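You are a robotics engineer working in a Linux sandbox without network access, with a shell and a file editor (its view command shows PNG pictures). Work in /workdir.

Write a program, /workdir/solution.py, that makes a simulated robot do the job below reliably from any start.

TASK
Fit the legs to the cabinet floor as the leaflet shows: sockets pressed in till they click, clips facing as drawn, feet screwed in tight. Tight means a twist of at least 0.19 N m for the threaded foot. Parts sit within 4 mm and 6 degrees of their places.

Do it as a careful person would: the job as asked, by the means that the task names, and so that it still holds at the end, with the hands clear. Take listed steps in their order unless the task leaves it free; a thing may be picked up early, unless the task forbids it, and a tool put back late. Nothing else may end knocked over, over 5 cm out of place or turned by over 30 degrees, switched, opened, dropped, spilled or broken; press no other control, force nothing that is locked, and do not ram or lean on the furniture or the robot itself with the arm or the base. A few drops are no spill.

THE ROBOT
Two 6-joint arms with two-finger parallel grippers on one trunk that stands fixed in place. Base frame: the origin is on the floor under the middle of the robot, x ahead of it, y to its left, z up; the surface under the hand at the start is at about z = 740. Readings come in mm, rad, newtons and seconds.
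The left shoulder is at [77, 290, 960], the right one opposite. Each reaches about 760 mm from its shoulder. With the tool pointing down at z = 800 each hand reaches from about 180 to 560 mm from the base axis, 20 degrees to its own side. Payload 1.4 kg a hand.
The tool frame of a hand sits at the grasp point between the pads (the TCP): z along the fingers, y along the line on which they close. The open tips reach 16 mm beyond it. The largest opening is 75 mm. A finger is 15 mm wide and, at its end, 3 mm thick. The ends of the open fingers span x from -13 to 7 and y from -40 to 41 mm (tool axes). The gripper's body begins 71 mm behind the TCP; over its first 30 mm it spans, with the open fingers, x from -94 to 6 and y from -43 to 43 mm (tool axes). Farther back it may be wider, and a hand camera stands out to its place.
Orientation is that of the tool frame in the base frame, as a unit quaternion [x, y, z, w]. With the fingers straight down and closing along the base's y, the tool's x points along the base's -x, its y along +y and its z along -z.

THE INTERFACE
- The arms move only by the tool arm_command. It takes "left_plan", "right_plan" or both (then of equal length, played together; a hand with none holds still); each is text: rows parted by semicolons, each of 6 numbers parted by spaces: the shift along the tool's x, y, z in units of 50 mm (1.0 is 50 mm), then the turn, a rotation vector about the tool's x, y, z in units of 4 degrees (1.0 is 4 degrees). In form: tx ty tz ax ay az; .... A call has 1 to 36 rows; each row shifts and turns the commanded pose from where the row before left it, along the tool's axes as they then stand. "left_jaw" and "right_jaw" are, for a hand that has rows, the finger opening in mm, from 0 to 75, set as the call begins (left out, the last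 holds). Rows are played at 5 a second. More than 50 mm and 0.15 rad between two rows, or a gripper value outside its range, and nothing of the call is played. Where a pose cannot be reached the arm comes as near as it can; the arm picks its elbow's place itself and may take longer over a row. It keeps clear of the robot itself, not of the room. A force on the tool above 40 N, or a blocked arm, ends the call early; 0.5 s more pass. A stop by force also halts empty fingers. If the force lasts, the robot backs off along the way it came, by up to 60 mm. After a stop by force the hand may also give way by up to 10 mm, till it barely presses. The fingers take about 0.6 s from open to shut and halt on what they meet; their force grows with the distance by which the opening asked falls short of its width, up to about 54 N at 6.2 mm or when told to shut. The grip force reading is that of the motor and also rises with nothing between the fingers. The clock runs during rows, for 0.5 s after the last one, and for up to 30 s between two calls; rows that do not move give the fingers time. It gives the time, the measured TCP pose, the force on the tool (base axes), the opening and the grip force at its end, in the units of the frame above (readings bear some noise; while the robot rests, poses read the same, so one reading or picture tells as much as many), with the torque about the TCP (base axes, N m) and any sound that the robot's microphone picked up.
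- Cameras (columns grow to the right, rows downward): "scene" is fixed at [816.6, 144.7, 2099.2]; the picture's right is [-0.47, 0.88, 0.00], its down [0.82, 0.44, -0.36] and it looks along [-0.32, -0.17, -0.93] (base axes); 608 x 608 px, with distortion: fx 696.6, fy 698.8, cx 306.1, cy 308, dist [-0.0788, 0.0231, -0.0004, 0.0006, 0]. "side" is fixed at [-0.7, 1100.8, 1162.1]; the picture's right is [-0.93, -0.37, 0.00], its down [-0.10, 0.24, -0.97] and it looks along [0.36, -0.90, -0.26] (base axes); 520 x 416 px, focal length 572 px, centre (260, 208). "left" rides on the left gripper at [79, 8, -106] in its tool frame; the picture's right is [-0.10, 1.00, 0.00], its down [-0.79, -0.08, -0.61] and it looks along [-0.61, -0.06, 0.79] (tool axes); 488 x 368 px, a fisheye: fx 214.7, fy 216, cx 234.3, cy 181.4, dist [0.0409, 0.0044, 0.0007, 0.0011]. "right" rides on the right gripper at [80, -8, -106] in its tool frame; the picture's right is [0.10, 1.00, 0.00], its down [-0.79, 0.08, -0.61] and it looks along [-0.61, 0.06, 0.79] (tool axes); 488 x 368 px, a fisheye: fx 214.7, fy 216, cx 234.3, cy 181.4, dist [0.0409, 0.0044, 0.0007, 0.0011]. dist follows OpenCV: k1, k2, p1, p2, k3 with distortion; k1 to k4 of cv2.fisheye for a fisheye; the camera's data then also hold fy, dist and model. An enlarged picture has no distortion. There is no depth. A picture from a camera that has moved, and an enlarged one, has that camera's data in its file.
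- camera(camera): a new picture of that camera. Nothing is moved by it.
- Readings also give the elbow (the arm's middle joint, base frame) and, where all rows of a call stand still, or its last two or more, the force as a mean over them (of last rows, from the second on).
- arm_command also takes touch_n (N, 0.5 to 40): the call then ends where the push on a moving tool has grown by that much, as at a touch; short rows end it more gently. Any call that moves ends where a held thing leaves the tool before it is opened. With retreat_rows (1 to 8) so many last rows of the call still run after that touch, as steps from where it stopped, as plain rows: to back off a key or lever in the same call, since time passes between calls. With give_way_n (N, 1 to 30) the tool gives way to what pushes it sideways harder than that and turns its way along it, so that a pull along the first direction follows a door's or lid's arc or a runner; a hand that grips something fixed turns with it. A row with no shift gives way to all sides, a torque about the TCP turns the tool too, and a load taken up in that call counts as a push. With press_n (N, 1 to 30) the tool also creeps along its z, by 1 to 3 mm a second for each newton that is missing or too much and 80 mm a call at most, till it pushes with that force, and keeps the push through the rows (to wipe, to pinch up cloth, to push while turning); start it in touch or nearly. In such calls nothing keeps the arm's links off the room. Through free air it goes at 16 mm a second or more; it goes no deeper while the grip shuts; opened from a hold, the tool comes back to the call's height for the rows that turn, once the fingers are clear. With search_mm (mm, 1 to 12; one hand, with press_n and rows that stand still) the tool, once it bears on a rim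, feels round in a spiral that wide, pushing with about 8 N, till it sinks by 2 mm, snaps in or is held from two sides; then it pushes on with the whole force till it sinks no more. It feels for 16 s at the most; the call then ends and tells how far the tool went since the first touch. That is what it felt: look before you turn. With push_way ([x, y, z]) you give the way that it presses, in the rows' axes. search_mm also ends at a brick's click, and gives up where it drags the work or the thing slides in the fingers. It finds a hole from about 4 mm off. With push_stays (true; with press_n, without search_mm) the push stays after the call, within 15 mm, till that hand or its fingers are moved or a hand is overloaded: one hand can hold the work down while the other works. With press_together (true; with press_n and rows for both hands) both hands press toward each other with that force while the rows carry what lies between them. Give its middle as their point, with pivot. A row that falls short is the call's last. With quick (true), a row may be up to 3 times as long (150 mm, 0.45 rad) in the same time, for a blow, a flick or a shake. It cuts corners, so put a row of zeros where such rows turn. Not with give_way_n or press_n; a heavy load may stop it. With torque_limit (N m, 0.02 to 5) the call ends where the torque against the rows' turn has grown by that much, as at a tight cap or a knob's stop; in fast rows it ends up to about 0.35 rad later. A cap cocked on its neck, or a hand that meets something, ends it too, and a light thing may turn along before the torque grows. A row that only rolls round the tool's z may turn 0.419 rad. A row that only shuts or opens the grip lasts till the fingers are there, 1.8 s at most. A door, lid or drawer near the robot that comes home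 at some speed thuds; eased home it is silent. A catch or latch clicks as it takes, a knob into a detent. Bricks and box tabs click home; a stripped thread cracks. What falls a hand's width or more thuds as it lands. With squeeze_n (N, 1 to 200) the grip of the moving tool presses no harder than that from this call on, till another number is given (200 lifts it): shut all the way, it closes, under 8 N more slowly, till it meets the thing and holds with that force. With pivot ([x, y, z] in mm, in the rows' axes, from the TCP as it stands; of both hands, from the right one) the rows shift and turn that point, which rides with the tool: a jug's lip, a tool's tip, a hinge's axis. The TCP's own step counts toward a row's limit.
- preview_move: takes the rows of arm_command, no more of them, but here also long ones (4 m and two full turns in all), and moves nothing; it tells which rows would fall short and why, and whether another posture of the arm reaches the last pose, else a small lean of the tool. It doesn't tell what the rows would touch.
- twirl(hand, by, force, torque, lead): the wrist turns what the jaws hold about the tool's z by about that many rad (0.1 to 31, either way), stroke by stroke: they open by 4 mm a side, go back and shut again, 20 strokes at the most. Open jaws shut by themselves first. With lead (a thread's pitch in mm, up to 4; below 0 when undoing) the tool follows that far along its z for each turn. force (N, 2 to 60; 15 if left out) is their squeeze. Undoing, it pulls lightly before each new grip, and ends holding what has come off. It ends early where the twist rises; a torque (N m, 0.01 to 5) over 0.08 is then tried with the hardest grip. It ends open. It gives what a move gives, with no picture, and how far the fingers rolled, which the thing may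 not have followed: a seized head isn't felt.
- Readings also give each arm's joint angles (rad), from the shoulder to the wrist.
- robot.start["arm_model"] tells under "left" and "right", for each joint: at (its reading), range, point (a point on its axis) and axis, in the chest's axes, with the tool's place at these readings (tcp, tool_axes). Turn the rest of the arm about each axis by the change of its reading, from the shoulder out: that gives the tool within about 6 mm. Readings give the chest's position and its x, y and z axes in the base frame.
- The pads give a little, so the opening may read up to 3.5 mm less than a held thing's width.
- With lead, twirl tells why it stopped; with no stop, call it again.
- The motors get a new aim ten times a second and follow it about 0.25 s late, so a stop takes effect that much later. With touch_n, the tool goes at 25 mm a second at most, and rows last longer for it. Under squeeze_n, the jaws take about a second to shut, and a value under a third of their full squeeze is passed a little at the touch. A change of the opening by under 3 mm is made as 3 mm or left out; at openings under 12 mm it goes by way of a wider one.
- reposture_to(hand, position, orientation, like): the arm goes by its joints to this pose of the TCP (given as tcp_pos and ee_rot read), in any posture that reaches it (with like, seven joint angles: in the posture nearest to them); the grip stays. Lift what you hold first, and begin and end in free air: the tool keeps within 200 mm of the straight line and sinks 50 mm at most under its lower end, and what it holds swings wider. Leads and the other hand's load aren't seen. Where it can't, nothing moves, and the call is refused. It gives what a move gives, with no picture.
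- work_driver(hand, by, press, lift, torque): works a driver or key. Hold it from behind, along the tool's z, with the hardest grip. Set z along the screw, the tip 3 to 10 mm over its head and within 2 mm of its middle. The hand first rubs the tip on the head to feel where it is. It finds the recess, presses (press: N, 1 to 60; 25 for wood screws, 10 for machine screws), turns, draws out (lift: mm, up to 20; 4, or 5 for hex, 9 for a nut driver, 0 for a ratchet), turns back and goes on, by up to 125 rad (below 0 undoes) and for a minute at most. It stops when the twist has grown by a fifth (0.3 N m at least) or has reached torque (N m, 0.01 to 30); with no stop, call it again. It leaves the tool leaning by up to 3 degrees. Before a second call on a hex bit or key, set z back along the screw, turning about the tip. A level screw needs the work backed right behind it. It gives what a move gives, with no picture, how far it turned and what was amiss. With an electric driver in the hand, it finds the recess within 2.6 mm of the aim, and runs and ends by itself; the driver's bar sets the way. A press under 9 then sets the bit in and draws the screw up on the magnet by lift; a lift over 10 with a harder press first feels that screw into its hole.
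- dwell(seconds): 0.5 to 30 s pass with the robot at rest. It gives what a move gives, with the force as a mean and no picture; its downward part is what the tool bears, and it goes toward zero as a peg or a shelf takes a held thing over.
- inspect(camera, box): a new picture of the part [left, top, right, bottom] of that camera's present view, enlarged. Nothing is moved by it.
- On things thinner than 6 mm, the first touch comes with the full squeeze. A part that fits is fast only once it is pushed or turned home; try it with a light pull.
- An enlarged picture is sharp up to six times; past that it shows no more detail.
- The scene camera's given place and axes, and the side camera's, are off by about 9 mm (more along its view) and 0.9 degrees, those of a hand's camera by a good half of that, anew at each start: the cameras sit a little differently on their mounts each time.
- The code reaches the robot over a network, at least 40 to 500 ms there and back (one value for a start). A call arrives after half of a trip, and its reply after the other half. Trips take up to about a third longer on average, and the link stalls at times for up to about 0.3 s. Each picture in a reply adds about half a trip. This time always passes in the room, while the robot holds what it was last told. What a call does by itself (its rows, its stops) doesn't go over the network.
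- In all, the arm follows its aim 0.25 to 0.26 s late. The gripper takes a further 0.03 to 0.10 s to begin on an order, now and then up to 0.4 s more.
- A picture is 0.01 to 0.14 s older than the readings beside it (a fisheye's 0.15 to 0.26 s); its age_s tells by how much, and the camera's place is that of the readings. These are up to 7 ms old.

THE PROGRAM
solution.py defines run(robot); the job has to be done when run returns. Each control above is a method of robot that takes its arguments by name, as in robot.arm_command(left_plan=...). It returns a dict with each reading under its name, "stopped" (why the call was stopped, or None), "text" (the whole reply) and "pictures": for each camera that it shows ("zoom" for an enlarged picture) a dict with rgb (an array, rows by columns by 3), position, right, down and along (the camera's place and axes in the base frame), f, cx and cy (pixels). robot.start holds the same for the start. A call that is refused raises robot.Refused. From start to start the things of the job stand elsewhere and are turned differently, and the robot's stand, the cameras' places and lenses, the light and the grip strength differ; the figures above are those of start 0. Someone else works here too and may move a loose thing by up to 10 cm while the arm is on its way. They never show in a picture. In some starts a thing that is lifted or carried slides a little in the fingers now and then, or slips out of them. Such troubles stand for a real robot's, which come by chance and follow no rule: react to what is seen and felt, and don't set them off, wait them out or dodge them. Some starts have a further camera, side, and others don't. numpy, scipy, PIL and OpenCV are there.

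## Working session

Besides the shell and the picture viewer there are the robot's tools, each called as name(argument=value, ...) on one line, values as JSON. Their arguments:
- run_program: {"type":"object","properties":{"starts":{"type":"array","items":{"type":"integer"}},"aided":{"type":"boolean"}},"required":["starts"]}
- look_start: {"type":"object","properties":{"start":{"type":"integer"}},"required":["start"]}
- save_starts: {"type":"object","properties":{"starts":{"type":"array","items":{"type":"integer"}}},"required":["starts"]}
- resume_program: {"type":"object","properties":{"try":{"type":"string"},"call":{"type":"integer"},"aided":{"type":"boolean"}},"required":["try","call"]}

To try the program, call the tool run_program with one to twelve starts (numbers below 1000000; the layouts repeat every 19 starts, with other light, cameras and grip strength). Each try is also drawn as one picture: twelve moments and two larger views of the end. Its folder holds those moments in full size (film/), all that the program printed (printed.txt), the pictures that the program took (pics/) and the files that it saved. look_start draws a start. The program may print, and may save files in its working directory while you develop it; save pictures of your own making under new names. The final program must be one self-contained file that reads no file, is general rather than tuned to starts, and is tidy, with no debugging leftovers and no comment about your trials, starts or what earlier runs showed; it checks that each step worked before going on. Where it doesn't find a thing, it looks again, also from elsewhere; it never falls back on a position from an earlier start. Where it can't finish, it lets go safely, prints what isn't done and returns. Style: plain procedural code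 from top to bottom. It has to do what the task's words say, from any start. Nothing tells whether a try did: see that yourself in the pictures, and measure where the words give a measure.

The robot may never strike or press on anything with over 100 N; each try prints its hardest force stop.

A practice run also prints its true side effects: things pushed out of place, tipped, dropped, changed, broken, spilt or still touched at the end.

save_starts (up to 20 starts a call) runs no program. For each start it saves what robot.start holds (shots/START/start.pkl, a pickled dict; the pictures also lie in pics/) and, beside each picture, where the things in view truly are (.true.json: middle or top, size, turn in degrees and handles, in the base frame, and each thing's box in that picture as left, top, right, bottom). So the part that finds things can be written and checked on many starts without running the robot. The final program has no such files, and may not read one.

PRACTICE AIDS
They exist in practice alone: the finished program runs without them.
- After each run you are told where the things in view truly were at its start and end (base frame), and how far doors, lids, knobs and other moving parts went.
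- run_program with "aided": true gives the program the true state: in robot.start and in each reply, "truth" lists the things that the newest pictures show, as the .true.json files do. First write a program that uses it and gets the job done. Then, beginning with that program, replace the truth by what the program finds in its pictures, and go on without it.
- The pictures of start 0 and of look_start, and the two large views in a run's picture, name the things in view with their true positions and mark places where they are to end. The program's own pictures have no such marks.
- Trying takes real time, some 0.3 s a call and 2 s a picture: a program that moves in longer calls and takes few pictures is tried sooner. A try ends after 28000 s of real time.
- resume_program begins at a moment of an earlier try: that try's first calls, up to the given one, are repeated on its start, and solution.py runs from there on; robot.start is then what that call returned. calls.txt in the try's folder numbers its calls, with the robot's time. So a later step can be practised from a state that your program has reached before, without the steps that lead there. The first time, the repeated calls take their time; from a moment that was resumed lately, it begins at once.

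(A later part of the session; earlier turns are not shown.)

```bash
cd /workdir; cat src/d_shapes.py src/e_locate.py src/f_arm.py src/g_move.py src/h_look.py
```

```text
TABLE_Z, BOARD_Z, FLOOR_Z = 740.0, 752.0, 770.0
FLOOR_X, FLOOR_Y, GREEN = 132.0, 210.0, 18.0
BOARD = (-175.0, 144.5, -440.0, 440.0)
HOLE_X, HOLE_Y, HOLE_R = 85.0, 160.0, 17.5
HOLES = [(HOLE_X, HOLE_Y), (HOLE_X, -HOLE_Y), (-HOLE_X, HOLE_Y), (-HOLE_X, -HOLE_Y)]

def drum(r, z0, z1, n=32, top=None):
    t = np.arange(n) * 2 * np.pi / n
    return np.array([(s * np.cos(a), s * np.sin(a), z) for z, s in ((z0, r), (z1, top or r)) for a in t])

def block(x0, x1, y0, y1, z0, z1):
    return np.array([(x, y, z) for x in (x0, x1) for y in (y0, y1) for z in (z0, z1)], float)

def bevelled(x0, x1, y0, y1, z0, z1):
    return np.vstack([block(x0 + a, x1 - a, y0 + b, y1 - b, z0 + c, z1 - c) for a, b, c in 0.8 - 0.8 * np.eye(3)])

def ring_piece(a0, a1):
    return np.array([(r * np.cos(a), r * np.sin(a), z) for a in np.radians([a0, a1]) for r in (16.7, 20.9) for z in (0.1, 13.9)])

# A part's frame lies at the middle of its underside, with z along its axis; a clip's plate faces its x.
SHAPES = {"socket": [drum(17, 0, 11), drum(28, 11, 14.5), drum(21.2, 14.5, 41, top=20.3)],
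          "tube": [drum(16, 0, 105)],
          "foot": [np.vstack([drum(9, 0, 0)[:32], drum(11, 2, 33)]), drum(27.7, 33, 44)],
          "clip": [ring_piece(a, a + 17.5) for a in np.arange(14) * 17.5 - 122.5]
                  + [bevelled(17.5, 33.5, -6.9, 6.9, 0, 14), bevelled(31.4, 36, -21.7, 21.7, 0, 14)]}
BAND_Z, BORE_R = 92.0, 12.1
HEIGHT = {kind: max(V[:, 2].max() for V in pieces) for kind, pieces in SHAPES.items()}
MIDDLE = {kind: np.array([8.0 * (kind == "clip"), 0, HEIGHT[kind] / 2]) for kind in SHAPES}
# The turns in degrees, about the part's x or y, in which it can rest on a level top.
RESTS = {"socket": [(0, 0), (0, 45), (0, 106), (0, 180)], "tube": [(0, 0), (0, 90)], "foot": [(0, 0), (0, 62), (0, 180)],
         "clip": [(0, 0), (0, 90), (90, 0), (0, -90)]}
FINGER = [(14, -5.7, 6.5, 2.4), (-16, -29, 10, 5.5), (-54, -50, 12, 25)]
SHELF = block(-80, 160, -430, 430, 750, 850)
# What stands round the floor: the leaflet, the rag, the cloth, the back wall and the board's holders.
FIXTURES = ([np.array([(x, y, z) for y in (-135, 305) for x, z in ((168, 740), (375, 1005), (440, 740))], float),
             block(165, 350, -430, -165, 740, 805), block(-200, 200, -760, -465, 740, 760), block(470, 500, -900, 460, 740, 1150)]
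            + [drum(r, BOARD_Z, BOARD_Z + h, 12) + [x, side * y, 0] for side in (-1, 1)
               for x, y, r, h in ((43, 262, 22, 10), (109, 262, 22, 10), (37, 345, 18, 22), (120, 345, 18, 22))])

# All places are kept in the floor's frame. The floor lies loose, so the bench and the scene camera have poses in it.
WORLD = {"bench": np.eye(4), "scene": None}

def ground(x, y):
    """The height of the top that lies at x, y."""
    u, v = (a * x + b * y + c for a, b, _, c in np.linalg.inv(WORLD["bench"])[:2])
    on_board = (u > BOARD[0]) & (u < BOARD[1]) & (v > BOARD[2]) & (v < BOARD[3])
    return np.where((np.abs(x) < FLOOR_X) & (np.abs(y) < FLOOR_Y), FLOOR_Z, np.where(on_board, BOARD_Z, TABLE_Z))

def resting(kind, rest, heading=0.0, x=0.0, y=0.0, z=None):
    """The pose of a part that rests in this way with its middle over x, y."""
    R = turn(heading * UP) @ turn(np.radians([*rest, 0]))
    low = (np.vstack(SHAPES[kind]) @ R[2]).min()
    return frame(R, np.r_[[x, y] - R[:2] @ MIDDLE[kind], (ground(x, y) if z is None else z) - low])

def middle(part):
    return moved(part["T"], MIDDLE[part["kind"]])

def open_holes(parts):
    return [hole for hole in HOLES if not any(p.get("hole") == hole for p in parts)]

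def hulls(parts):
    return [moved(p["T"], np.vstack(SHAPES[p["kind"]])) for p in parts]

def faces(V):
    """The planes that bound a convex piece, as rows of an outward normal and an offset."""
    return np.unique(np.round(ConvexHull(V).equations, 5), axis=0)

FACES = {kind: [faces(V) for V in pieces] for kind, pieces in SHAPES.items()}

def outside_by(kind, P):
    """About how far points in a part's frame lie outside it; below 0 is inside."""
    return np.min([(P @ F[:, :3].T + F[:, 3]).max(-1) for F in FACES[kind]], 0)

def finger_pieces(opening):
    """Both fingers in the tool frame, from sections of (z, back x, front x, thickness)."""
    rings = [[(x, opening / 2 + y, z) for x in (back, front) for y in (0, thick)] for z, back, front, thick in FINGER]
    return [np.array(a + b) * [1, side, 1] for side in (-1, 1) for a, b in zip(rings, rings[1:])]

def jaw_pieces(opening):
    return finger_pieces(opening) + [block(-70, 12, side * opening / 2, side * (opening / 2 + 26), -68, -54) for side in (-1, 1)]

PALM = [block(-70, 11, -43, 43, -68, -58), block(-94, 6, -43, 43, -101, -68), drum(32, -200, -90, 12) - [44, 0, 0]]
CAMERA = [block(74, 100, -22, 22, -130, -102), block(0, 85, -12, 12, -122, -110)]

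def bench_edges(eye, holes):
    """Edges of the floor and its board that eye can see, in the floor's frame: places, outward ways, layers."""
    parts = []
    def line(a, b, z, way, layer, step, T=np.eye(4)):
        n = int(np.hypot(b[0] - a[0], b[1] - a[1]) / step)
        P = np.linspace([*a, z], [*b, z], n + 2)[1:-1]
        parts.append(np.column_stack([moved(T, P), np.tile([*T[:3, :2] @ way, layer], (n, 1))]))
    white = FLOOR_Y - GREEN
    for s in (-1, 1):
        line((s * FLOOR_X, -FLOOR_Y), (s * FLOOR_X, white), FLOOR_Z, (s, 0), BLUE, 5)
    line((-FLOOR_X, -FLOOR_Y), (FLOOR_X, -FLOOR_Y), FLOOR_Z, (0, -1), BLUE, 4)
    line((-FLOOR_X, white), (FLOOR_X, white), FLOOR_Z, (0, 1), BLUE, 4)
    x0, x1, y0, y1 = BOARD
    for a, b, way in (((x0, y0), (x0, y1), (-1, 0)), ((x1, y0), (x1, y1), (1, 0)),
                      ((x0, y0), (x1, y0), (0, -1)), ((x0, y1), (x1, y1), (0, 1))):
        line(a, b, BOARD_Z, way, GREY, 6, WORLD["bench"])
    for x, y in holes:
        way = drum(1, 0, 0, 24)[:24]
        parts.append(np.column_stack([HOLE_R * way + [x, y, FLOOR_Z], -way, np.full(24, BLUE)]))
    E = np.vstack(parts)
    through = E[:, :2] + (eye[:2] - E[:, :2]) * (FLOOR_Z + 2 - BOARD_Z) / (eye[2] - BOARD_Z)
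    E = E[(E[:, 2] > BOARD_Z) | np.any(np.abs(through) > [FLOOR_X + 2, FLOOR_Y + 2], 1)]
    return E[:, :3], E[:, 3:6], E[:, 6].astype(int)

def find_floor(view):
    """The floor's rough pose in the frame in which the view is placed, from the white panel and its green edge."""
    step = 4.0
    x, y = np.meshgrid(np.arange(-300, 900, step), np.arange(-650, 650, step), indexing="ij")
    rgb = np.log(sample(view["rgb"], project(view, np.dstack([x, y, np.full(x.shape, FLOOR_Z)]))).astype(np.float32) + 40)
    white, green = rgb[..., 2], np.clip(rgb[..., 1] - rgb[..., 0], -0.1, 0.3)
    u, v = np.meshgrid(*[step * np.arange(-70, 71)] * 2, indexing="ij")
    best = (-np.inf,)
    for yaw in np.radians(np.arange(-30, 31, 1.5)):
        a, b = np.abs(u * np.cos(yaw) + v * np.sin(yaw)), v * np.cos(yaw) - u * np.sin(yaw)
        out = np.maximum(a - FLOOR_X, np.maximum(b - FLOOR_Y + GREEN, -b - FLOOR_Y))
        inside, outside = (out < 0) & (out > -16), (out > 0) & (out < 16)
        stripe = (a < FLOOR_X) & (b > FLOOR_Y - GREEN) & (b < FLOOR_Y)
        merit = (cv2.filter2D(white, -1, inside / inside.sum() - outside / outside.sum())
                 + cv2.filter2D(green, -1, stripe / stripe.sum() - inside / inside.sum()))
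        i = merit.argmax()
        best = max(best, (merit.flat[i], yaw, x.flat[i], y.flat[i]))
    return frame(turn(best[1] * UP), [best[2], best[3], 0])

def locate(view, holes, doubt, sweep=0.0, about=np.eye(4)):
    """Corrects a camera's pose by the floor's and the board's edges in its picture.

    The doubt is that of a nudge of the frame `about` that rides with the camera; sweep is a turn to search over.
    Gives the edge points matched, those in sight and the nudge's information matrix.
    """
    pivot = view["T"] @ about
    edges = bench_edges(view["T"][:3, 3], holes)
    place = lambda x: pivot @ np.linalg.inv(pivot @ nudge(x))
    starts = [np.zeros(6)]
    if sweep:
        P, way, layer = (e[::2] for e in edges)
        uv, n, _ = edge_pixels(view, P, way)
        step = 4 / view["f"][0]
        across = np.arange(-sweep, sweep + 1e-6, step)
        turns = np.array([(a, b, c) for a in across for b in across for c in np.linspace(-0.6, 0.6, 5) * sweep])
        uv = to_pixels(view, moved(np.linalg.inv(view["T"]), P) @ turn(turns))
        drop = (sample(layers(view), uv - 4 * n) - sample(layers(view), uv + 4 * n))[:, np.arange(len(P)), layer]
        merit = np.sum(np.clip(drop, -0.3, 0.3) * in_sight(view, uv), 1)
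        for _ in range(5):
            best = turns[merit.argmax()]
            starts.append(gap(pivot, view["T"] @ frame(turn(best)) @ about))
            merit[np.linalg.norm(turns - best, axis=1) < 2.5 * step] = -1e9
    ways = [(14, 10, 8, 6, 4, 3, 2, 2)] if sweep else [(9, 6, 4, 3, 2, 2), (4, 3, 2, 2)]
    x, matched, seen, H = max((fit_edges([view], lambda eye: edges, place, doubt, reaches, x) for x in starts for reaches in ways),
                              key=lambda fit: fit[1])
    fit_edges([view], lambda eye: edges, place, doubt, (2,), x)  #DEV
    view["T"] = pivot @ nudge(x) @ np.linalg.inv(about)
    return matched, seen, H - np.diag(1 / np.asarray(doubt) ** 2)

ROW = np.r_[[50.0] * 3, [np.radians(4)] * 3]
STIFFNESS = np.array([80.0, 80.0, 80.0, 10.0, 10.0, 10.0])
# How far friction keeps each joint behind its aim, going up and going down, and how much more for each N m that it bears.
LAG = np.array([[7.5, 6.5, 14, 10, 10, 10], [5.5, 6.5, 17, 16, 10, 9]]) / 1000
LOADED_LAG = np.array([0, 0.0018, 0, 0, 0, 0])
# What may part the true hand from its readings: the stand's place, each joint's zero, sag and play, the camera's seat.
DOUBTS = np.r_[25, 25, 4, 0.002, 0.002, 0.015, [0.04] * 6, 0, 0.002, 0.002, 0.006, 0.006, 0, [0.003] * 6, 1, 1, 1.5, [0.007] * 3]

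def make_arm(robot, hand, stand):
    chain = read_chain(robot.start, hand)
    mount = np.linalg.inv(chain["tool"]) @ view_of(robot.start["pictures"][hand])["T"]
    return {"robot": robot, "hand": hand, "side": 1 if hand == "left" else -1, "chain": chain, "stand": stand,
            "given mount": mount, "mount": mount, "errors": np.zeros(len(DOUBTS)), "sights": [], "rest": np.eye(4),
            "q": chain["at"].copy(), "goal": None, "aim": None, "way": np.zeros(6), "lag": LAG.copy(),
            "jaw": 75.0, "width": 75.0, "held": None, "grip": np.eye(4), "clicked": False, "shy": 0.0}

def order(arm, control, **settings):
    """Calls one of the robot's controls and keeps this arm's readings."""
    reply = getattr(arm["robot"], control)(**settings)
    hand, chain = arm["hand"], arm["chain"]
    q = np.array(reply[hand + "_joint angles"])[chain["used"]]
    T, J = forward(chain, q)
    miss = np.r_[reply[hand + "_tcp_pos"] - T[:3, 3], turn_of(Rot.from_quat(reply[hand + "_ee_rot"]).as_matrix() @ T[:3, :3].T)]
    weight = np.r_[[20.0] * 3, [1500.0] * 3]
    arm["q"] = q + np.linalg.lstsq(np.vstack([J * weight[:, None], 2000 * np.eye(6)]), np.r_[miss * weight, np.zeros(6)], rcond=None)[0]
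    arm["width"] = reply[hand + "_gripper_width"]
    arm["clicked"] |= "snap" in reply["text"]
    arm["reply"] = reply  #DEV
    return reply

def weight_torques(chain, q):
    """About each joint, the torque of the arm's own weight, roughly, in N m."""
    T, axes, points = skeleton(chain, q)
    lumps = np.concatenate([points[..., 2:, :], moved(T, [[-35, 0, -90]])], -2)
    borne = np.array([1.2, 0.7, 0.3, 0.3, 0.7]) * (np.arange(2, 7) > np.arange(6)[:, None])
    lever = borne @ lumps - borne.sum(1)[:, None] * points
    return 9.8e-3 * np.sum(np.cross(UP, lever) * axes, -1)

def bend(arm, q, way):
    e = arm["errors"]
    return e[6:12] + e[12:18] * weight_torques(arm["chain"], q) + e[18:24] * way

def true_pose(arm, q=None, way=None):
    """Where the tool truly is in the floor's frame, by default at the last readings."""
    q, way = (arm["q"], arm["way"]) if q is None else (q, 0 if way is None else way)
    e = arm["errors"]
    T = skeleton(arm["chain"], q + bend(arm, q, way))[0]
    return arm["stand"] @ nudge(e[:6]) @ T @ nudge(e[24:]) @ arm["rest"]

def joints_for(arm, T, way=0):
    """The joint readings at which the tool truly has the pose T."""
    e = arm["errors"]
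    bent = inverse(arm["chain"], np.linalg.inv(arm["stand"] @ nudge(e[:6])) @ T @ np.linalg.inv(nudge(e[24:]) @ arm["rest"]))
    return bent - bend(arm, bent - e[6:12], way)

def learn_errors(arm):
    """Fits the arm's errors to all the poses that its camera has given."""
    q, way, seen, weight = (np.array(v) for v in zip(*arm["sights"]))
    torques = weight_torques(arm["chain"], q)
    arm["rest"] = np.eye(4)
    for _ in range(3):
        e = arm["errors"]
        T, J = forward(arm["chain"], q + bend(arm, q, way))
        shifts = np.broadcast_to(np.eye(3), (len(q), 3, 3))
        stand = np.block([[shifts, np.cross(T[:, None, :3, 3], shifts)], [0 * shifts, shifts]])
        stand[:, :3, 3:] = np.swapaxes(np.cross(shifts, T[:, None, :3, 3]), 1, 2)
        A = np.concatenate([stand, J, J * torques[:, None], J * way[:, None]], 2)
        back = np.swapaxes(T[:, :3, :3], 1, 2)
        A = np.concatenate([np.concatenate([back @ A[:, :3], back @ A[:, 3:]], 1), np.broadcast_to(np.eye(6), J.shape)], 2)
        A = weight @ A * DOUBTS
        miss = (weight @ gap(true_pose(arm, q, way), seen)[..., None])[..., 0]
        z = e / np.maximum(DOUBTS, 1e-9)
        d = np.zeros(len(z))
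        trust = np.ones(len(q))
        for _ in range(3):
            W = A * trust[:, None, None]
            d = np.linalg.solve(np.einsum("nij,nik->jk", W, A) + np.eye(len(z)), np.einsum("nij,ni->j", W, miss) - z)
            trust = 1 / (1 + np.sum((miss - A @ d) ** 2, 1) / 12)
        arm["errors"] = e + d * DOUBTS
    miss = gap(true_pose(arm, q[-1], way[-1]), seen[-1])
    W = weight[-1].T @ weight[-1] * trust[-1] ** 0.5
    arm["rest"] = nudge(np.linalg.solve(W + np.diag(1 / np.r_[[0.9] * 3, [0.003] * 3] ** 2), W @ miss))

def as_plan(rows):
    return "; ".join(" ".join("%.6f" % v for v in row / ROW) for row in rows)

def command(arm, q):
    """Commands the joint angles q outright, wherever the commanded pose has been left. Gives whether the robot took them."""
    chain = arm["chain"]
    q = np.clip(q, chain["range"][:, 0] + 0.01, chain["range"][:, 1] - 0.01)
    T = skeleton(chain, q)[0]
    like = np.zeros(7)
    like[chain["used"]] = q
    try:
        reply = order(arm, "reposture_to", hand=arm["hand"], position=T[:3, 3].tolist(),
                      orientation=Rot.from_matrix(T[:3, :3]).as_quat().tolist(), like=like.tolist())
    except arm["robot"].Refused:
        log("REFUSED", __import__("traceback").format_exc()[-200:])  #DEV
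        return False
    if reply["stopped"]: log("STOP in command", reply["stopped"])  #DEV
    arm["aim"] = arm["goal"] = arm["q"] if reply["stopped"] else q
    return True

def anchor(arm):
    """Makes the commanded pose known again, where the arm stands, after a call that has left it somewhere else."""
    if arm["aim"] is None and not command(arm, arm["q"]):
        arm["aim"] = arm["goal"] = arm["q"]

def spaced(arm, Q, step):
    """Joint angles on straight ways through Q, with the tool going about `step` mm at most between two."""
    out = []
    for a, b in zip(Q, Q[1:]):
        T = skeleton(arm["chain"], np.linspace(a, b, 9))[0]
        d = gap(T[:-1], T[1:])
        length = 8 * max(np.linalg.norm(d[:, :3], axis=1).max(), 310 * np.linalg.norm(d[:, 3:], axis=1).max())
        out.extend(np.linspace(a, b, int(length / step) + 2)[1:])
    return np.array(out)

def play(arm, Q, step=36, wait=0, jaw=None, push=(0, 0, 0), twist=(0, 0, 0), **settings):
    """Moves through the joint angles Q, leading each joint by its friction and by its share of a push and a twist."""
    anchor(arm)
    chain, hand = arm["chain"], arm["hand"]
    path = spaced(arm, [arm["goal"], *Q], step)
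    aims, way = [], arm["way"]
    for a, b, torques in zip([arm["goal"], *path], path, weight_torques(chain, path)):
        way = np.where(np.abs(b - a) > 0.0008, np.sign(b - a), way)
        aims.append(b + way * (np.where(way > 0, *arm["lag"]) + LOADED_LAG * np.abs(torques)))
    load = np.r_[np.asarray(push) @ arm["stand"][:3, :3] / 1000, np.asarray(twist) @ arm["stand"][:3, :3]]
    aims = np.array(aims) + load @ forward(chain, path)[1] / STIFFNESS
    aims = np.clip(aims, chain["range"][:, 0] + 0.004, chain["range"][:, 1] - 0.004)
    aims = np.vstack([arm["aim"], spaced(arm, [arm["aim"], *aims], max(step, 44)), np.repeat(aims[-1:], wait, 0)])
    poses = skeleton(chain, aims)[0]
    rows = gap(poses[:-1], poses[1:])
    if step > 44:
        settings["quick"] = True
    if jaw is not None:
        arm["jaw"] = settings[hand + "_jaw"] = float(jaw)
    for first in range(0, len(rows), 36):
        reply = order(arm, "arm_command", **{hand + "_plan": as_plan(rows[first:first + 36])}, **settings)
        if reply["stopped"] or "out of reach" in reply["text"]:
            arm["aim"] = None
            if "robot's body" in reply["text"]:
                arm["shy"], arm["way"] = arm["shy"] + 4, 0 * way
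            log("STOP", reply["stopped"], notes(reply))  #DEV
            return reply
    arm["goal"], arm["aim"], arm["way"] = path[-1], aims[-1], way
    return reply

def stay(arm, rows=1, jaw=None, **settings):
    """Holds the commanded pose, while the fingers or a push do their work."""
    if jaw is not None:
        arm["jaw"] = settings[arm["hand"] + "_jaw"] = float(jaw)
    return order(arm, "arm_command", **{arm["hand"] + "_plan": as_plan(np.zeros((rows, 6)))}, **settings)

def line(arm, B):
    """Joint angles that take the tool straight to the pose B from where it is meant to be."""
    anchor(arm)
    A = true_pose(arm, arm["goal"], arm["way"])
    onward = joints_for(arm, B, arm["way"]) - arm["goal"]
    d = gap(A, B)
    t = np.linspace(0, 1, int(max(np.linalg.norm(d[:3]) / 15, np.linalg.norm(d[3:]) / 0.08)) + 2)[1:, None]
    return joints_for(arm, A @ nudge(t * d), np.where(np.abs(onward) > 0.004, np.sign(onward), arm["way"]))

def settle(arm, T, then=-UP, point=(0, 0, 0), within=1.0, tries=4, run_up=10):
    """Brings the tool to T with every joint coming the way that it goes on in; gives how far `point` is off sideways."""
    q = joints_for(arm, T)
    onward = joints_for(arm, frame(p=run_up * then) @ T) - q
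    way = np.where(np.abs(onward) > 1e-4 * run_up, np.sign(onward), np.where(arm["way"] < 0, -1, 1))
    q = joints_for(arm, T, way)
    back = q - way * np.maximum(np.abs(onward), 0.004 + 8e-4 * run_up)
    for _ in range(tries):
        play(arm, [back, back, *np.linspace(back, q, 4)[1:]], wait=4)
        short = (q - arm["q"]) * way
        if np.abs(short).max() > 0.016:
            arm["aim"] = None
        else:
            arm["lag"][(way < 0).astype(int), np.arange(6)] += 0.5 * np.clip(short, -0.008, 0.008)
            arm["lag"] = np.clip(arm["lag"], LAG - 0.006, LAG + 0.009)
        off = moved(true_pose(arm), point) - moved(T, point)
        off = np.linalg.norm(off - then * (off @ then))
        log("  settle %.1f" % off, (short * 1e3).round())  #DEV
        if not within < off < 15:
            break
    return off

def take(arm, box=None):
    """A picture of the hand's camera, or an enlarged part of it, placed in the floor's frame by the arm's errors."""
    robot, hand = arm["robot"], arm["hand"]
    if box is None:
        view = view_of(robot.camera(camera=hand)["pictures"][hand])
    else:
        view = view_of(robot.inspect(camera=hand, box=[int(v) for v in box])["pictures"]["zoom"])
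    arm["q"] = inverse(arm["chain"], view["T"] @ np.linalg.inv(arm["given mount"]))
    view["T"] = true_pose(arm) @ arm["mount"]
    keep(view)  #DEV
    return view

def look(arm, parts):
    """Takes a picture, finds the hand's true pose from it and learns the arm's errors. Gives the picture."""
    view = take(arm)
    first = len(arm["sights"]) < 1
    if arm["held"]:
        arm["held"]["T"] = true_pose(arm) @ arm["grip"]
    hand = paint(view, jaw_pieces(arm["width"]) + PALM, true_pose(arm), 4)
    shelf = lambda grow: paint(view, [SHELF], arm["stand"] @ nudge(arm["errors"][:6]), grow)
    view["hidden"] = hand | shelf(8) | paint(view, hulls(parts), grow=4)
    holes, about = open_holes(parts), np.linalg.inv(arm["mount"])
    if len(arm["sights"]) < 3:
        matched, seen, H = locate(view, holes, np.r_[[25 if first else 10] * 3, [0.07] * 3], 0.2 if first else 0.08, about)
    else:
        matched, seen, H = locate(view, holes, np.r_[[4] * 3, [0.015] * 3], 0, about)
    before = true_pose(arm)  #DEV
    if matched > max(40, 0.45 * seen):
        spread = np.linalg.inv(H + np.diag(np.r_[[1e-4] * 3, [10] * 3])) + np.diag(np.r_[[0.6] * 3, [0.002] * 3] ** 2)
        arm["sights"].append((arm["q"], arm["way"], view["T"] @ about, np.linalg.cholesky(np.linalg.inv(spread)).T))
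        learn_errors(arm)
    log("  look %d/%d" % (matched, seen), show(gap(before, view["T"] @ about)), show(gap(before, true_pose(arm))))  #DEV
    view["T"] = true_pose(arm) @ arm["mount"]
    view["hidden"] = hand | shelf(5)
    if arm["held"]:
        arm["held"]["T"] = true_pose(arm) @ arm["grip"]
    return view

def close_up(arm, view, points):
    """An enlarged picture of the part of a view that shows these points."""
    uv = project(view, points)
    at, half = (uv.min(0) + uv.max(0)) / 2, max(np.ptp(uv, axis=0).max() / 2 + 8, 41)
    size = np.array(view["rgb"].shape[1::-1])
    half = min(half, size.min() / 2 - 1)
    at = np.clip(at, half, size - half)
    zoom = take(arm, [*(at - half), *(at + half)])
    zoom["hidden"] = paint(zoom, jaw_pieces(arm["width"]) + PALM, true_pose(arm), int(zoom["f"][0] / 100))
    return zoom

def seat_camera(arm):
    """Finds where the camera truly sits on the hand, from the fingertips against the white floor."""
    view = take(arm, (154, 101, 314, 261))
    view["T"] = arm["given mount"]
    def tips(eye):
        P, way, layer = outline(finger_pieces(arm["width"]), eye, DARK, 0.4)
        return P[P[:, 2] > -8], way[P[:, 2] > -8], layer[P[:, 2] > -8]
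    fits = [fit_edges([view], tips, nudge, np.r_[5, 5, 5, [0.002] * 3], (25, 16, 10, 6, 3, 2), [x, y, 0, 0, 0, 0])
            for x in (-5, 0, 5) for y in (-5, 0, 5)]
    x, matched, seen, _ = max(fits, key=lambda fit: fit[1])
    log("  seat", show(x), matched, seen)  #DEV
    if matched < 0.6 * seen or not seen:
        return False
    mount = np.linalg.inv(nudge(x)) @ arm["given mount"]
    arm["sights"] = [(q, way, T @ arm["mount"] @ np.linalg.inv(mount), weight) for q, way, T, weight in arm["sights"]]
    arm["mount"] = mount
    if arm["sights"]:
        learn_errors(arm)
    return True
```

```bash
cd /workdir; cat src/i_find.py src/k_travel.py src/l_survey.py
```

```text
CELL = 4.0

def tints(view):
    """For each pixel, from -1 to 1: whether it is of a black part, and whether of a clip. 0 is hidden by the other kind."""
    if "tints" not in view:
        v = np.log(cv2.GaussianBlur(view["rgb"].astype(np.float32), (0, 0), 0.8) + 10)
        x, y = np.meshgrid(np.arange(-125.0, 126, 10), np.arange(-430.0, 431, 10))
        uv = project(view, np.dstack([x, y, ground(x, y)]))
        wood = (sample(v, uv) - (ground(x, y) == FLOOR_Z)[..., None] * [0.2, 0.35, 0.52])[in_sight(view, uv)]
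        wood = wood if len(wood) > 20 else np.log([[190.0, 165.0, 130.0]])
        r, g, b = np.moveaxis(v - np.median(wood - wood[:, :1], 0) - np.percentile(wood[:, 0], 60), -1, 0)
        black = np.clip(np.minimum.reduce([(b - np.minimum(1.2 * r + 0.22, 1.4 * r + 0.36)) / 0.08, -r / 0.15, (0.2 - g + (r + b) / 2) / 0.06]), -1, 1)
        orange = np.clip((r - 0.7 * g - 0.3 * b - np.interp(r, [-0.6, 0], [0.3, 0.13])) / 0.06, -1, 1)
        # Where the red is burnt out, a clip looks as pale as the wood.
        orange = np.maximum(orange, np.clip(np.minimum((v[..., 0] - np.log(252)) / 0.04, (r - b) / 0.08), -1, 0))
        view["tints"] = np.dstack([np.maximum(black, np.minimum(orange, 0)), np.maximum(orange, np.minimum(black, 0))]).astype(np.float32)
    return view["tints"]

def facing(views, point):
    """The views that show this point well."""
    return [v for v in views if in_sight(v, project(v, point), 8) and (point - v["T"][:3, 3]) @ v["T"][:3, 2] > 20
            and np.linalg.norm(point - v["T"][:3, 3]) < 2.1 * v["f"][0]]

def tube_edges(eye, step):
    """A tube's outline but for its lower end, which a holder may hide, with the near edges of its grey band and its bore."""
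    P, way, _ = outline(SHAPES["tube"], eye, DARK, step)
    edges = [(P[P[:, 2] > 11], way[P[:, 2] > 11])]
    out = drum(1, 0, 0, int(90 / step))[:int(90 / step)]
    for r, z, lighter, face in ((16, BAND_Z, UP + 0 * out, out), (BORE_R, HEIGHT["tube"], out, UP)):
        P = r * out + z * UP
        way = unit(np.cross(np.cross(UP, out), P - eye))
        ok = (np.sum(unit(eye - P) * face, 1) > 0.2) & (out @ unit(eye * [1, 1, 0]) > 0.3)
        edges.append((P[ok], (way * np.sign(np.sum(way * lighter, 1))[:, None])[ok]))
    P, way = (np.vstack(e) for e in zip(*edges))
    return P, way, np.full(len(P), DARK)

def part_edges(kind, step=1.5):
    """A part's outline as a function of the eye, worked out anew only when the eye has moved round it."""
    known = []
    def edges_of(eye):
        for way, edges in known:
            if way @ unit(eye - MIDDLE[kind]) > 0.9993:
                return edges
        edges = tube_edges(eye, step) if kind == "tube" else outline(SHAPES[kind], eye, ORANGE if kind == "clip" else DARK, step)
        known.append((unit(eye - MIDDLE[kind]), edges))
        return known[-1][1]
    return edges_of

def colour_at(view, kind, T):
    """The tints of the pixels that would show the part."""
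    return tints(view)[cv2.erode(paint(view, SHAPES[kind], T), np.ones((3, 3))) > view.get("hidden", 0), int(kind == "clip")]

def band_shows(views, T):
    """Whether a tube's grey band is where T has it, rather than its black end or the bare top beyond that."""
    contrasts = []
    for view in views:
        eye = moved(np.linalg.inv(T), view["T"][:3, 3])
        way = turn(np.multiply.outer(np.linspace(-0.8, 0.8, 9), UP)) @ unit(eye * [1, 1, 0])
        aside = np.broadcast_to(24 * np.cross(UP, way[4]), way.shape)
        uv = project(view, moved(T, np.array([16 * way, 16 * way, aside, -aside]) + np.multiply.outer([[98], [80], [98], [98]], UP)))
        if in_sight(view, uv[:2]).all() and np.hypot(*eye[:2]) > 0.25 * abs(eye[2] - 90):
            band, shaft, *beside = np.log(np.median(sample(view["rgb"], uv), 1) + 10)
            contrasts.append([np.mean(band - shaft), np.abs(beside - band).max(1).min()])
    to_shaft, to_top = np.median(contrasts, 0) if contrasts else (1, 1)
    return to_shaft > 0.5 and (to_top > 0.2 or abs(T[2, 2]) > 0.5)

def stands_out(views, kind, T):
    """From 0 to 1: how far the pictures have the part's colour where it would lie, and not all round it."""
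    inside, around = [np.zeros(1)], [np.zeros(1)]
    for view in views:
        mask = paint(view, SHAPES[kind], T)
        rim = cv2.dilate(mask, np.ones((11, 11))) - cv2.dilate(mask, np.ones((5, 5))) > view.get("hidden", 0)
        inside.append(colour_at(view, kind, T))
        around.append(tints(view)[rim, int(kind == "clip")] <= 0)
    return np.clip(np.concatenate(inside).mean() + 0.3, 0, 1) * min(1.5 * np.concatenate(around).mean(), 1)

def fit_part(views, kind, T, doubt, reaches):
    """Fits a part's pose, nudged about its middle in the floor's axes. Gives the pose and how well it is seen, from 0 to 1."""
    at = frame(p=moved(T, MIDDLE[kind]))
    place = lambda x: at @ nudge(x) @ np.linalg.inv(at) @ T
    x, matched, seen, _ = fit_edges(views, part_edges(kind), place, np.maximum(doubt, 1e-4), reaches, None, 0.4)
    share = matched / (seen + 40) * stands_out(views, kind, place(x))
    return place(x), share if kind != "tube" or band_shows(views, place(x)) else 0.55 * share

def fit_resting(views, kind, T, thorough):
    """Fits a part that may slide and turn on its top. A thorough fit starts from other headings and places too."""
    at = frame(p=moved(T, MIDDLE[kind]))
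    starts = [(0, 0)]
    if thorough and (kind == "clip") == (abs(T[2, 2]) > 0.9):
        starts += [(by, along) for by in (0, 180) for along in (-15, 15)] * (kind == "tube")
        starts += [(by, 0) for by in (25, -25, 50, -50, 75, -75, 180, 150, -150, 110, -110)]
    fits = []
    for by, along in starts:
        start = at @ frame(turn(np.radians(by) * UP), along * T[:3, 2]) @ np.linalg.inv(at) @ T
        fits.append(fit_part(views, kind, start, [5, 5, 0, 0, 0, 0.3], (8, 6, 4, 3, 3)))
        if fits[-1][1] > 0.7:
            break
    return max(fits, key=lambda fit: fit[1])

def best_of(views, rivals, thorough):
    """The one among rival guesses at a place that fits the pictures best, set free of its rest if that fits much better."""
    shown = facing(views, middle(rivals[0]))
    for g in rivals:
        g["T"], g["share"] = fit_resting(shown, g["kind"], g["T"], thorough)
    best = dict(max(rivals, key=lambda g: g["share"]))
    T, share = fit_part(shown, best["kind"], best["T"], [5, 5, 6, 0.3, 0.3, 0.3], (12, 9, 6, 4, 3, 3))
    if share > best["share"] + 0.12 and (np.linalg.norm(T[2, :3] - best["T"][2, :3]) > 0.14 or abs(T[2, 3] - best["T"][2, 3]) > 11):
        best.update(T=T, share=share if share > 0.6 else best["share"], rest=None)
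    if best["kind"] == "tube" and best["T"][2, 2] > 0.5 and not band_shows(shown, best["T"]):
        best["T"] = best["T"] @ frame(turn([0, np.pi, 0]), HEIGHT["tube"] * UP)
    best["rivals"] = [(g["kind"], g["rest"], round(float(g["merit"]), 2), round(float(g["share"]), 2)) for g in sorted(rivals, key=lambda g: -g["share"])[:2]]  #DEV
    return best

def vote_on_room(views, xs, ys):
    """How far the pictures agree that each cell over the bench holds a black part, or a clip."""
    x, y, z = np.meshgrid(xs, ys, CELL * (np.arange(28) + 0.5), indexing="ij")
    P = np.stack([x, y, z + ground(x, y)], -1).astype(np.float32)
    votes, count = np.zeros(x.shape + (2,), np.float32), np.zeros(x.shape, np.float32)
    for view in views:
        near = np.linalg.norm(P[:, :, 0] - view["T"][:3, 3], axis=-1) < 2.1 * view["f"][0]
        near &= in_sight(dict(view, hidden=np.zeros(view["rgb"].shape[:2])), project(view, P[:, :, 7]), -40)
        grown = cv2.dilate(tints(view), np.ones((3, 3)))
        for i in np.flatnonzero(near.any(1)):
            uv = project(view, P[i, near[i]])
            ok = in_sight(view, uv)
            votes[i, near[i]] += ok[..., None] * sample(grown, uv)
            count[i, near[i]] += ok
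    return votes / np.maximum(count + 0.5, 2.5)[..., None]

def match_rests(room, kind, rest):
    """For a part resting in this way over each cell: how well it fills the room that was voted for, at its best heading."""
    cells = np.stack(np.meshgrid(np.arange(-15, 16), np.arange(-15, 16), np.arange(28), indexing="ij"), -1)
    room = np.pad(np.moveaxis(room, 2, 0), ((0, 0), (18, 18), (18, 18)), constant_values=-0.3)
    _, nx, ny = np.array(room.shape) - 36
    headings = np.arange(0, 2 * np.pi, np.pi / 12) if kind == "clip" or rest[1] % 180 else np.zeros(1)
    T = resting(kind, rest, z=0)
    P = (cells + [0, 0, 0.5]) * CELL
    depth = outside_by(kind, moved(np.linalg.inv(T), P))
    body = depth < 0
    beside = (depth > 5) & (depth < 9) & body.any((0, 1)) & ~(depth < 4).any(2, keepdims=True)
    some = lambda points, n: points[np.random.default_rng(0).permutation(len(points))[:n]]
    body, beside = some(P[body & (depth > -7)], 60), some(P[beside], 40)
    merits = []
    for heading in headings:
        mean = lambda points: sum(room[k, i:i + nx, j:j + ny] for i, j, k in np.round(
            points @ turn(heading * UP).T / CELL + [18, 18, -0.5]).astype(int)) / len(points)
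        merits.append(mean(body) - 0.35 * (mean(beside) + 1))
    return np.max(merits, 0), headings[np.argmax(merits, 0)]

def overlap(a, b):
    inner = moved(np.linalg.inv(b["T"]) @ a["T"], np.vstack([0.75 * V + 0.25 * V.mean(0) for V in SHAPES[a["kind"]]]))
    return np.linalg.norm(middle(a) - middle(b)) < 20 or np.mean(outside_by(b["kind"], inner) < -1) > 0.1

def hiding(views, parts):
    """Copies of the views in which these parts' pixels don't count."""
    for view in views:
        layers(view), tints(view)
    pieces = [moved(p["T"], V) for p in parts for V in SHAPES[p["kind"]]]
    return [dict(view, hidden=view.get("hidden", 0) | paint(view, pieces, grow=2)) for view in views]

def guess_parts(views):
    """Rough poses of whatever may be a part on the bench, the likeliest first."""
    xs, ys = np.arange(-200, 310, CELL), np.arange(-470, 470, CELL)
    room = vote_on_room(views, xs, ys)
    guesses = []
    for kind in SHAPES:
        for rest in RESTS[kind]:
            merit, heading = match_rests(room[..., int(kind == "clip")], kind, rest)
            merit = merit.astype(np.float32)
            for i, j in np.argwhere((merit >= cv2.dilate(merit, np.ones((7, 7)))) & (merit > 0.05)):
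                guesses.append({"kind": kind, "rest": rest, "merit": merit[i, j], "at": np.array([xs[i], ys[j]]),
                                "T": resting(kind, rest, heading[i, j], xs[i], ys[j])})
    taken = [faces(moved(WORLD["bench"], V)) for V in FIXTURES[:4]]
    return sorted((g for g in guesses if min((F @ np.r_[middle(g), 1]).max() for F in taken) > 0), key=lambda g: -g["merit"])

def find_parts(views, known):
    """Finds the loose parts that the views show beside the known ones: first the plain ones, then those still wanted."""
    guesses, found, doubtful = guess_parts(views), [], []
    views = hiding(views, known)
    wanted = lambda g: sum(p["kind"] == g["kind"] for p in known + found) < 4 and not any(overlap(g, p) for p in known + found)
    guesses = [g for g in guesses if wanted(g)]
    while guesses and len(doubtful) < 50:
        first = guesses[0]
        rivals = list({(g["kind"], g["rest"]): g for g in guesses[::-1] if np.linalg.norm(g["at"] - first["at"]) < 25
                       and (g["kind"] == "clip") == (first["kind"] == "clip")}.values())
        guesses = [g for g in guesses if not any(g is r for r in rivals)]
        best = best_of(views, rivals, False)
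        if best["share"] > 0.7:
            found.append(best)
            guesses = [g for g in guesses if wanted(g)]
            views = hiding(views, [best])
        else:
            doubtful.append(rivals)
    doubtful = [[g for g in rivals if wanted(g) and g["merit"] + g["share"] > 0.3] for rivals in doubtful]
    for best in sorted((best_of(views, rivals, True) for rivals in doubtful if rivals), key=lambda g: -g["share"]):
        if best["share"] > 0.22 and wanted(best):
            found.append(best)
    return found

PARKED = np.array([-1.38, 0.25, 1.4, 1.4, 1.57, 0.0])

def check(ok, trouble):
    if not ok:
        raise RuntimeError(trouble)

def go(arm, Q, **settings):
    """Plays a move, and checks that it ran to its end and that what the hand held is still in it."""
    reply = play(arm, Q, **settings)
    if arm["held"] and arm["width"] < arm["held width"] - 5:
        arm["held"]["held"], arm["held"] = False, None
        check(False, "a part slipped out of the fingers")
    check(arm["aim"] is not None, "a move was stopped")
    return reply

def straight(arm, T, **settings):
    """Goes straight to the pose T. Gives how far the tool stays above it."""
    Q = line(arm, T)
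    check(leeway(arm["chain"], Q).min() > -0.02, "a pose is out of reach")
    go(arm, Q, **settings)
    return true_pose(arm)[2, 3] - T[2, 3]

def sink(arm, T, within):
    """Goes straight down to T, and on if friction leaves the tool a little short. Gives how far it stays above."""
    above = straight(arm, T, step=8, wait=3)
    rep(arm, "down %.1f" % above)  #DEV
    if within < above < 12:
        above = straight(arm, raised(T, -0.6 * above), step=4, wait=2) - 0.6 * above
        rep(arm, "down %.1f" % above)  #DEV
    return above

def travel(arm, parts, q, wait=2, jaw=None):
    """Goes to the joint angles q by a clear way. The fingers take their opening before it, or after it if they lack the room."""
    solids = obstacles(arm, parts)
    if jaw is not None and jaw < arm["width"] - 3:
        anchor(arm)
        stay(arm, 3, jaw, squeeze_n=20)
    cramped = jaw is not None and jaw > arm["width"] + 3 and room_for(arm, arm["q"][None], carried(arm, jaw), solids)[0] < 12
    path = find_path(arm, q, carried(arm, None if cramped else jaw), solids)
    check(path is not None, "there is no clear way for the arm")
    go(arm, path, wait=wait, jaw=None if cramped else jaw)
    if cramped:
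        stay(arm, 4, jaw)

def within_reach(arm, T):
    """Joint angles for the pose T, or for that pose tipped outward or drawn in as little as it takes."""
    inward = unit((moved(arm["stand"], arm["chain"]["point"][0]) - T[:3, 3]) * [1, 1, 0])
    tries = sorted((tip + back / 120, tip, back) for tip in np.arange(0, 0.9, 0.07) for back in (0, 30, 60, 100, 150))
    Q = joints_for(arm, np.array([frame(turn(tip * np.cross(UP, inward)) @ T[:3, :3], T[:3, 3] + back * inward) for _, tip, back in tries]))
    return Q[np.minimum(leeway(arm["chain"], Q), 0.1).argmax()]

def park(arms, parts, busy=None):
    for arm in arms:
        if arm is not busy and np.abs(arm["q"] - PARKED).max() > 0.2:
            travel(arm, parts, PARKED, 2)
            arm["aim"] = None

def relieve(arm):
    """Takes the push off the tool. The robot may have let it off by itself, and rows would then lead too far back."""
    if arm["aim"] is None:
        anchor(arm)
    elif not command(arm, arm["goal"]):
        play(arm, [arm["goal"]], wait=1)
    rep(arm, "relieved")  #DEV

def let_go(arm, rise):
    """Opens the fingers where they stand and draws the hand straight up."""
    relieve(arm)
    if arm["held"]:
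        arm["held"].update(T=arm["held"].get("goal", true_pose(arm) @ arm["grip"]), held=False)
    arm["held"] = None
    stay(arm, 3, opening_for(arm["width"]))
    straight(arm, raised(true_pose(arm), rise), step=20, wait=2)

# Places of the left hand, with its heading, from which to look over the bench; the right hand takes their mirror images.
LOOKOUTS = [[(-70, 110, 950, -20), (-20, 250, 945, 50), (-70, 340, 960, 0), (-20, 400, 945, -45), (50, 350, 935, 10)],
            [(20, 40, 950, -60), (30, 200, 960, 0), (-120, 280, 950, 70), (-120, 400, 950, -20), (110, 380, 930, 30), (110, 270, 930, -30)]]
ZOOMS = [(-190, 290, 190, 470), (-190, 200, -470, -190), (-190, 170, -230, 230)]

def scene_zoom(arms, region):
    """An enlarged picture of the scene camera that shows this part of the bench, with the robot's pixels hidden."""
    scene = WORLD["scene"]
    uv = np.clip(project(scene, block(*region, TABLE_Z, TABLE_Z + 120)), 0, scene["rgb"].shape[1::-1])
    view = view_of(arms[0]["robot"].inspect(camera="scene", box=[int(v) for v in (*uv.min(0), *uv.max(0))])["pictures"]["zoom"])
    view["T"] = scene["T"] @ np.linalg.inv(scene["given"]) @ view["T"]
    pieces = [moved(arms[0]["stand"], SHELF)]
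    for arm in arms:
        joints = moved(arm["stand"], skeleton(arm["chain"], arm["q"])[2])[1:, None] + drum(50, -40, 40, 8)
        pieces += [np.vstack(ends) for ends in zip(joints, joints[1:])] + [moved(true_pose(arm), V) for V in jaw_pieces(75) + PALM + CAMERA]
    view["hidden"] = paint(view, pieces, grow=8)
    keep(view)  #DEV
    return view

def floor_slide(arms, parts):
    """The pose that the scene camera now sees the floor in."""
    view = scene_zoom(arms, ZOOMS[2])
    view["hidden"] |= paint(view, hulls(parts), grow=3)
    P, way, layer = bench_edges(view["T"][:3, 3], open_holes(parts))
    edges = P[layer == BLUE], way[layer == BLUE], layer[layer == BLUE]
    for anywhere, reaches in ((False, (4, 3, 2, 2)), (False, (20, 12, 7, 4, 2, 2)), (True, (14, 10, 7, 4, 2, 2))):
        rough = find_floor(view) if anywhere else np.eye(4)
        place = lambda x: rough @ frame(turn(x[2] * UP), [x[0], x[1], 0])
        x, matched, seen, H = fit_edges([view], lambda eye: edges, place, [10, 10, 0.04], reaches, None, 0.3)
        log("  floor", show(gap(np.eye(4), place(x))), matched, seen, np.diag(np.linalg.inv(H))[:2] ** 0.5)  #DEV
        if matched > 0.75 * seen and np.diag(np.linalg.inv(H))[:2].max() < 0.15:
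            return place(x)
    return np.eye(4)

def place_scene(arms):
    """Finds the floor, and with it where the robot stands and where the scene camera truly is."""
    scene = view_of(arms[0]["robot"].camera(camera="scene")["pictures"]["scene"])
    stand = np.linalg.inv(find_floor(scene))
    scene.update(given=scene["T"], T=stand @ scene["T"])
    scene["hidden"] = paint(scene, [SHELF], stand, 6)
    matched, seen, _ = locate(scene, HOLES, np.r_[[10] * 3, [0.016] * 3], 0.03)
    log("scene", matched, seen)  #DEV
    check(matched > max(100, 0.4 * seen), "the floor isn't found")
    WORLD["scene"] = scene
    for arm in arms:
        arm["stand"] = stand
    scene["T"] = np.linalg.inv(floor_slide(arms, [])) @ scene["T"]

def follow_floor(arms, parts):
    """If the floor has slid, moves all that isn't fitted to it the other way in its frame."""
    back = np.linalg.inv(floor_slide(arms, parts))
    corners = np.array([(*hole, FLOOR_Z) for hole in HOLES])
    if np.abs(moved(back, corners) - corners).max() > 0.6:
        WORLD["bench"] = back @ WORLD["bench"]
        for thing in [WORLD["scene"]] + [p for p in parts if not p.get("hole")]:
            thing["T"] = back @ thing["T"]
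        for arm in arms:
            arm["stand"] = back @ arm["stand"]
            arm["sights"] = [(q, way, back @ T, weight) for q, way, T, weight in arm["sights"]]
        log("  SLID", show(gap(WORLD["bench"], np.eye(4))))  #DEV

def look_from(arm, parts, x, y, z, heading):
    travel(arm, parts, within_reach(arm, pointing([x, arm["side"] * y, z], arm["side"] * heading)), 2, 75)
    return look(arm, parts)

def get_to_know(arm):
    """Learns how an arm's readings err and where its camera sits, over the bare floor."""
    for x, y, heading in ((-90, 100, -20), (-50, 70, -40), (-20, 100, 0)):
        look_from(arm, [], x + 20, y + 10, 950, heading)
        look_from(arm, [], x, y, 865, heading)
        seated = seat_camera(arm)
        go(arm, [within_reach(arm, raised(true_pose(arm), 80))])
        if seated and len(arm["sights"]) > 1:
            return
    check(False, "the %s hand's camera doesn't find the floor" % arm["hand"])

def survey(arms, parts):
    """Looks over the whole bench for the parts that are not yet fitted, and again from elsewhere if some are in doubt."""
    fitted = [p for p in parts if p.get("hole")]
    follow_floor(arms, parts)
    views = [scene_zoom(arms, region) for region in ZOOMS]
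    shift = np.random.uniform(-1, 1, 4) * [25, 25, 0, 15] * bool(parts)
    for lookouts in LOOKOUTS:
        for arm in arms:
            if not arm["sights"]:
                get_to_know(arm)
            views += [look_from(arm, fitted, *(place + shift)) for place in lookouts]
            park(arms, fitted)
        found = find_parts(views, fitted)
        for p in found:  #DEV
            log(" found", p["kind"], p["rest"], middle(p).round(), "%.2f" % p["share"], p["rivals"])  #DEV
            versus(p)  #DEV
        for p in found:
            for mark in ("failures", "doubted"):
                p[mark] = sum(old.get(mark, 0) for old in parts if np.linalg.norm(middle(old) - middle(p)) < 10)
        if len(fitted + found) == len(JOB) and min(p["share"] for p in found) > 0.45:
            break
    parts[:] = fitted + found

def check_places(view, parts):
    """Checks that the loose parts which the view shows still lie where they did, but for those found there again after a doubt."""
    for part in parts:
        if not part.get("hole") and not part.get("held") and not part.get("doubted") and facing([view], middle(part)):
            tint = colour_at(view, part["kind"], part["T"])
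            if len(tint) > 60 and tint.mean() < 0.2: log("   tint", part["kind"], middle(part).round(), len(tint), tint.mean())  #DEV
            part["doubted"] = len(tint) > 60 and tint.mean() < -0.4
            check(not part["doubted"], "a %s is no longer where it was" % part["kind"])

def but(parts, part):
    return [p for p in parts if p is not part]
```

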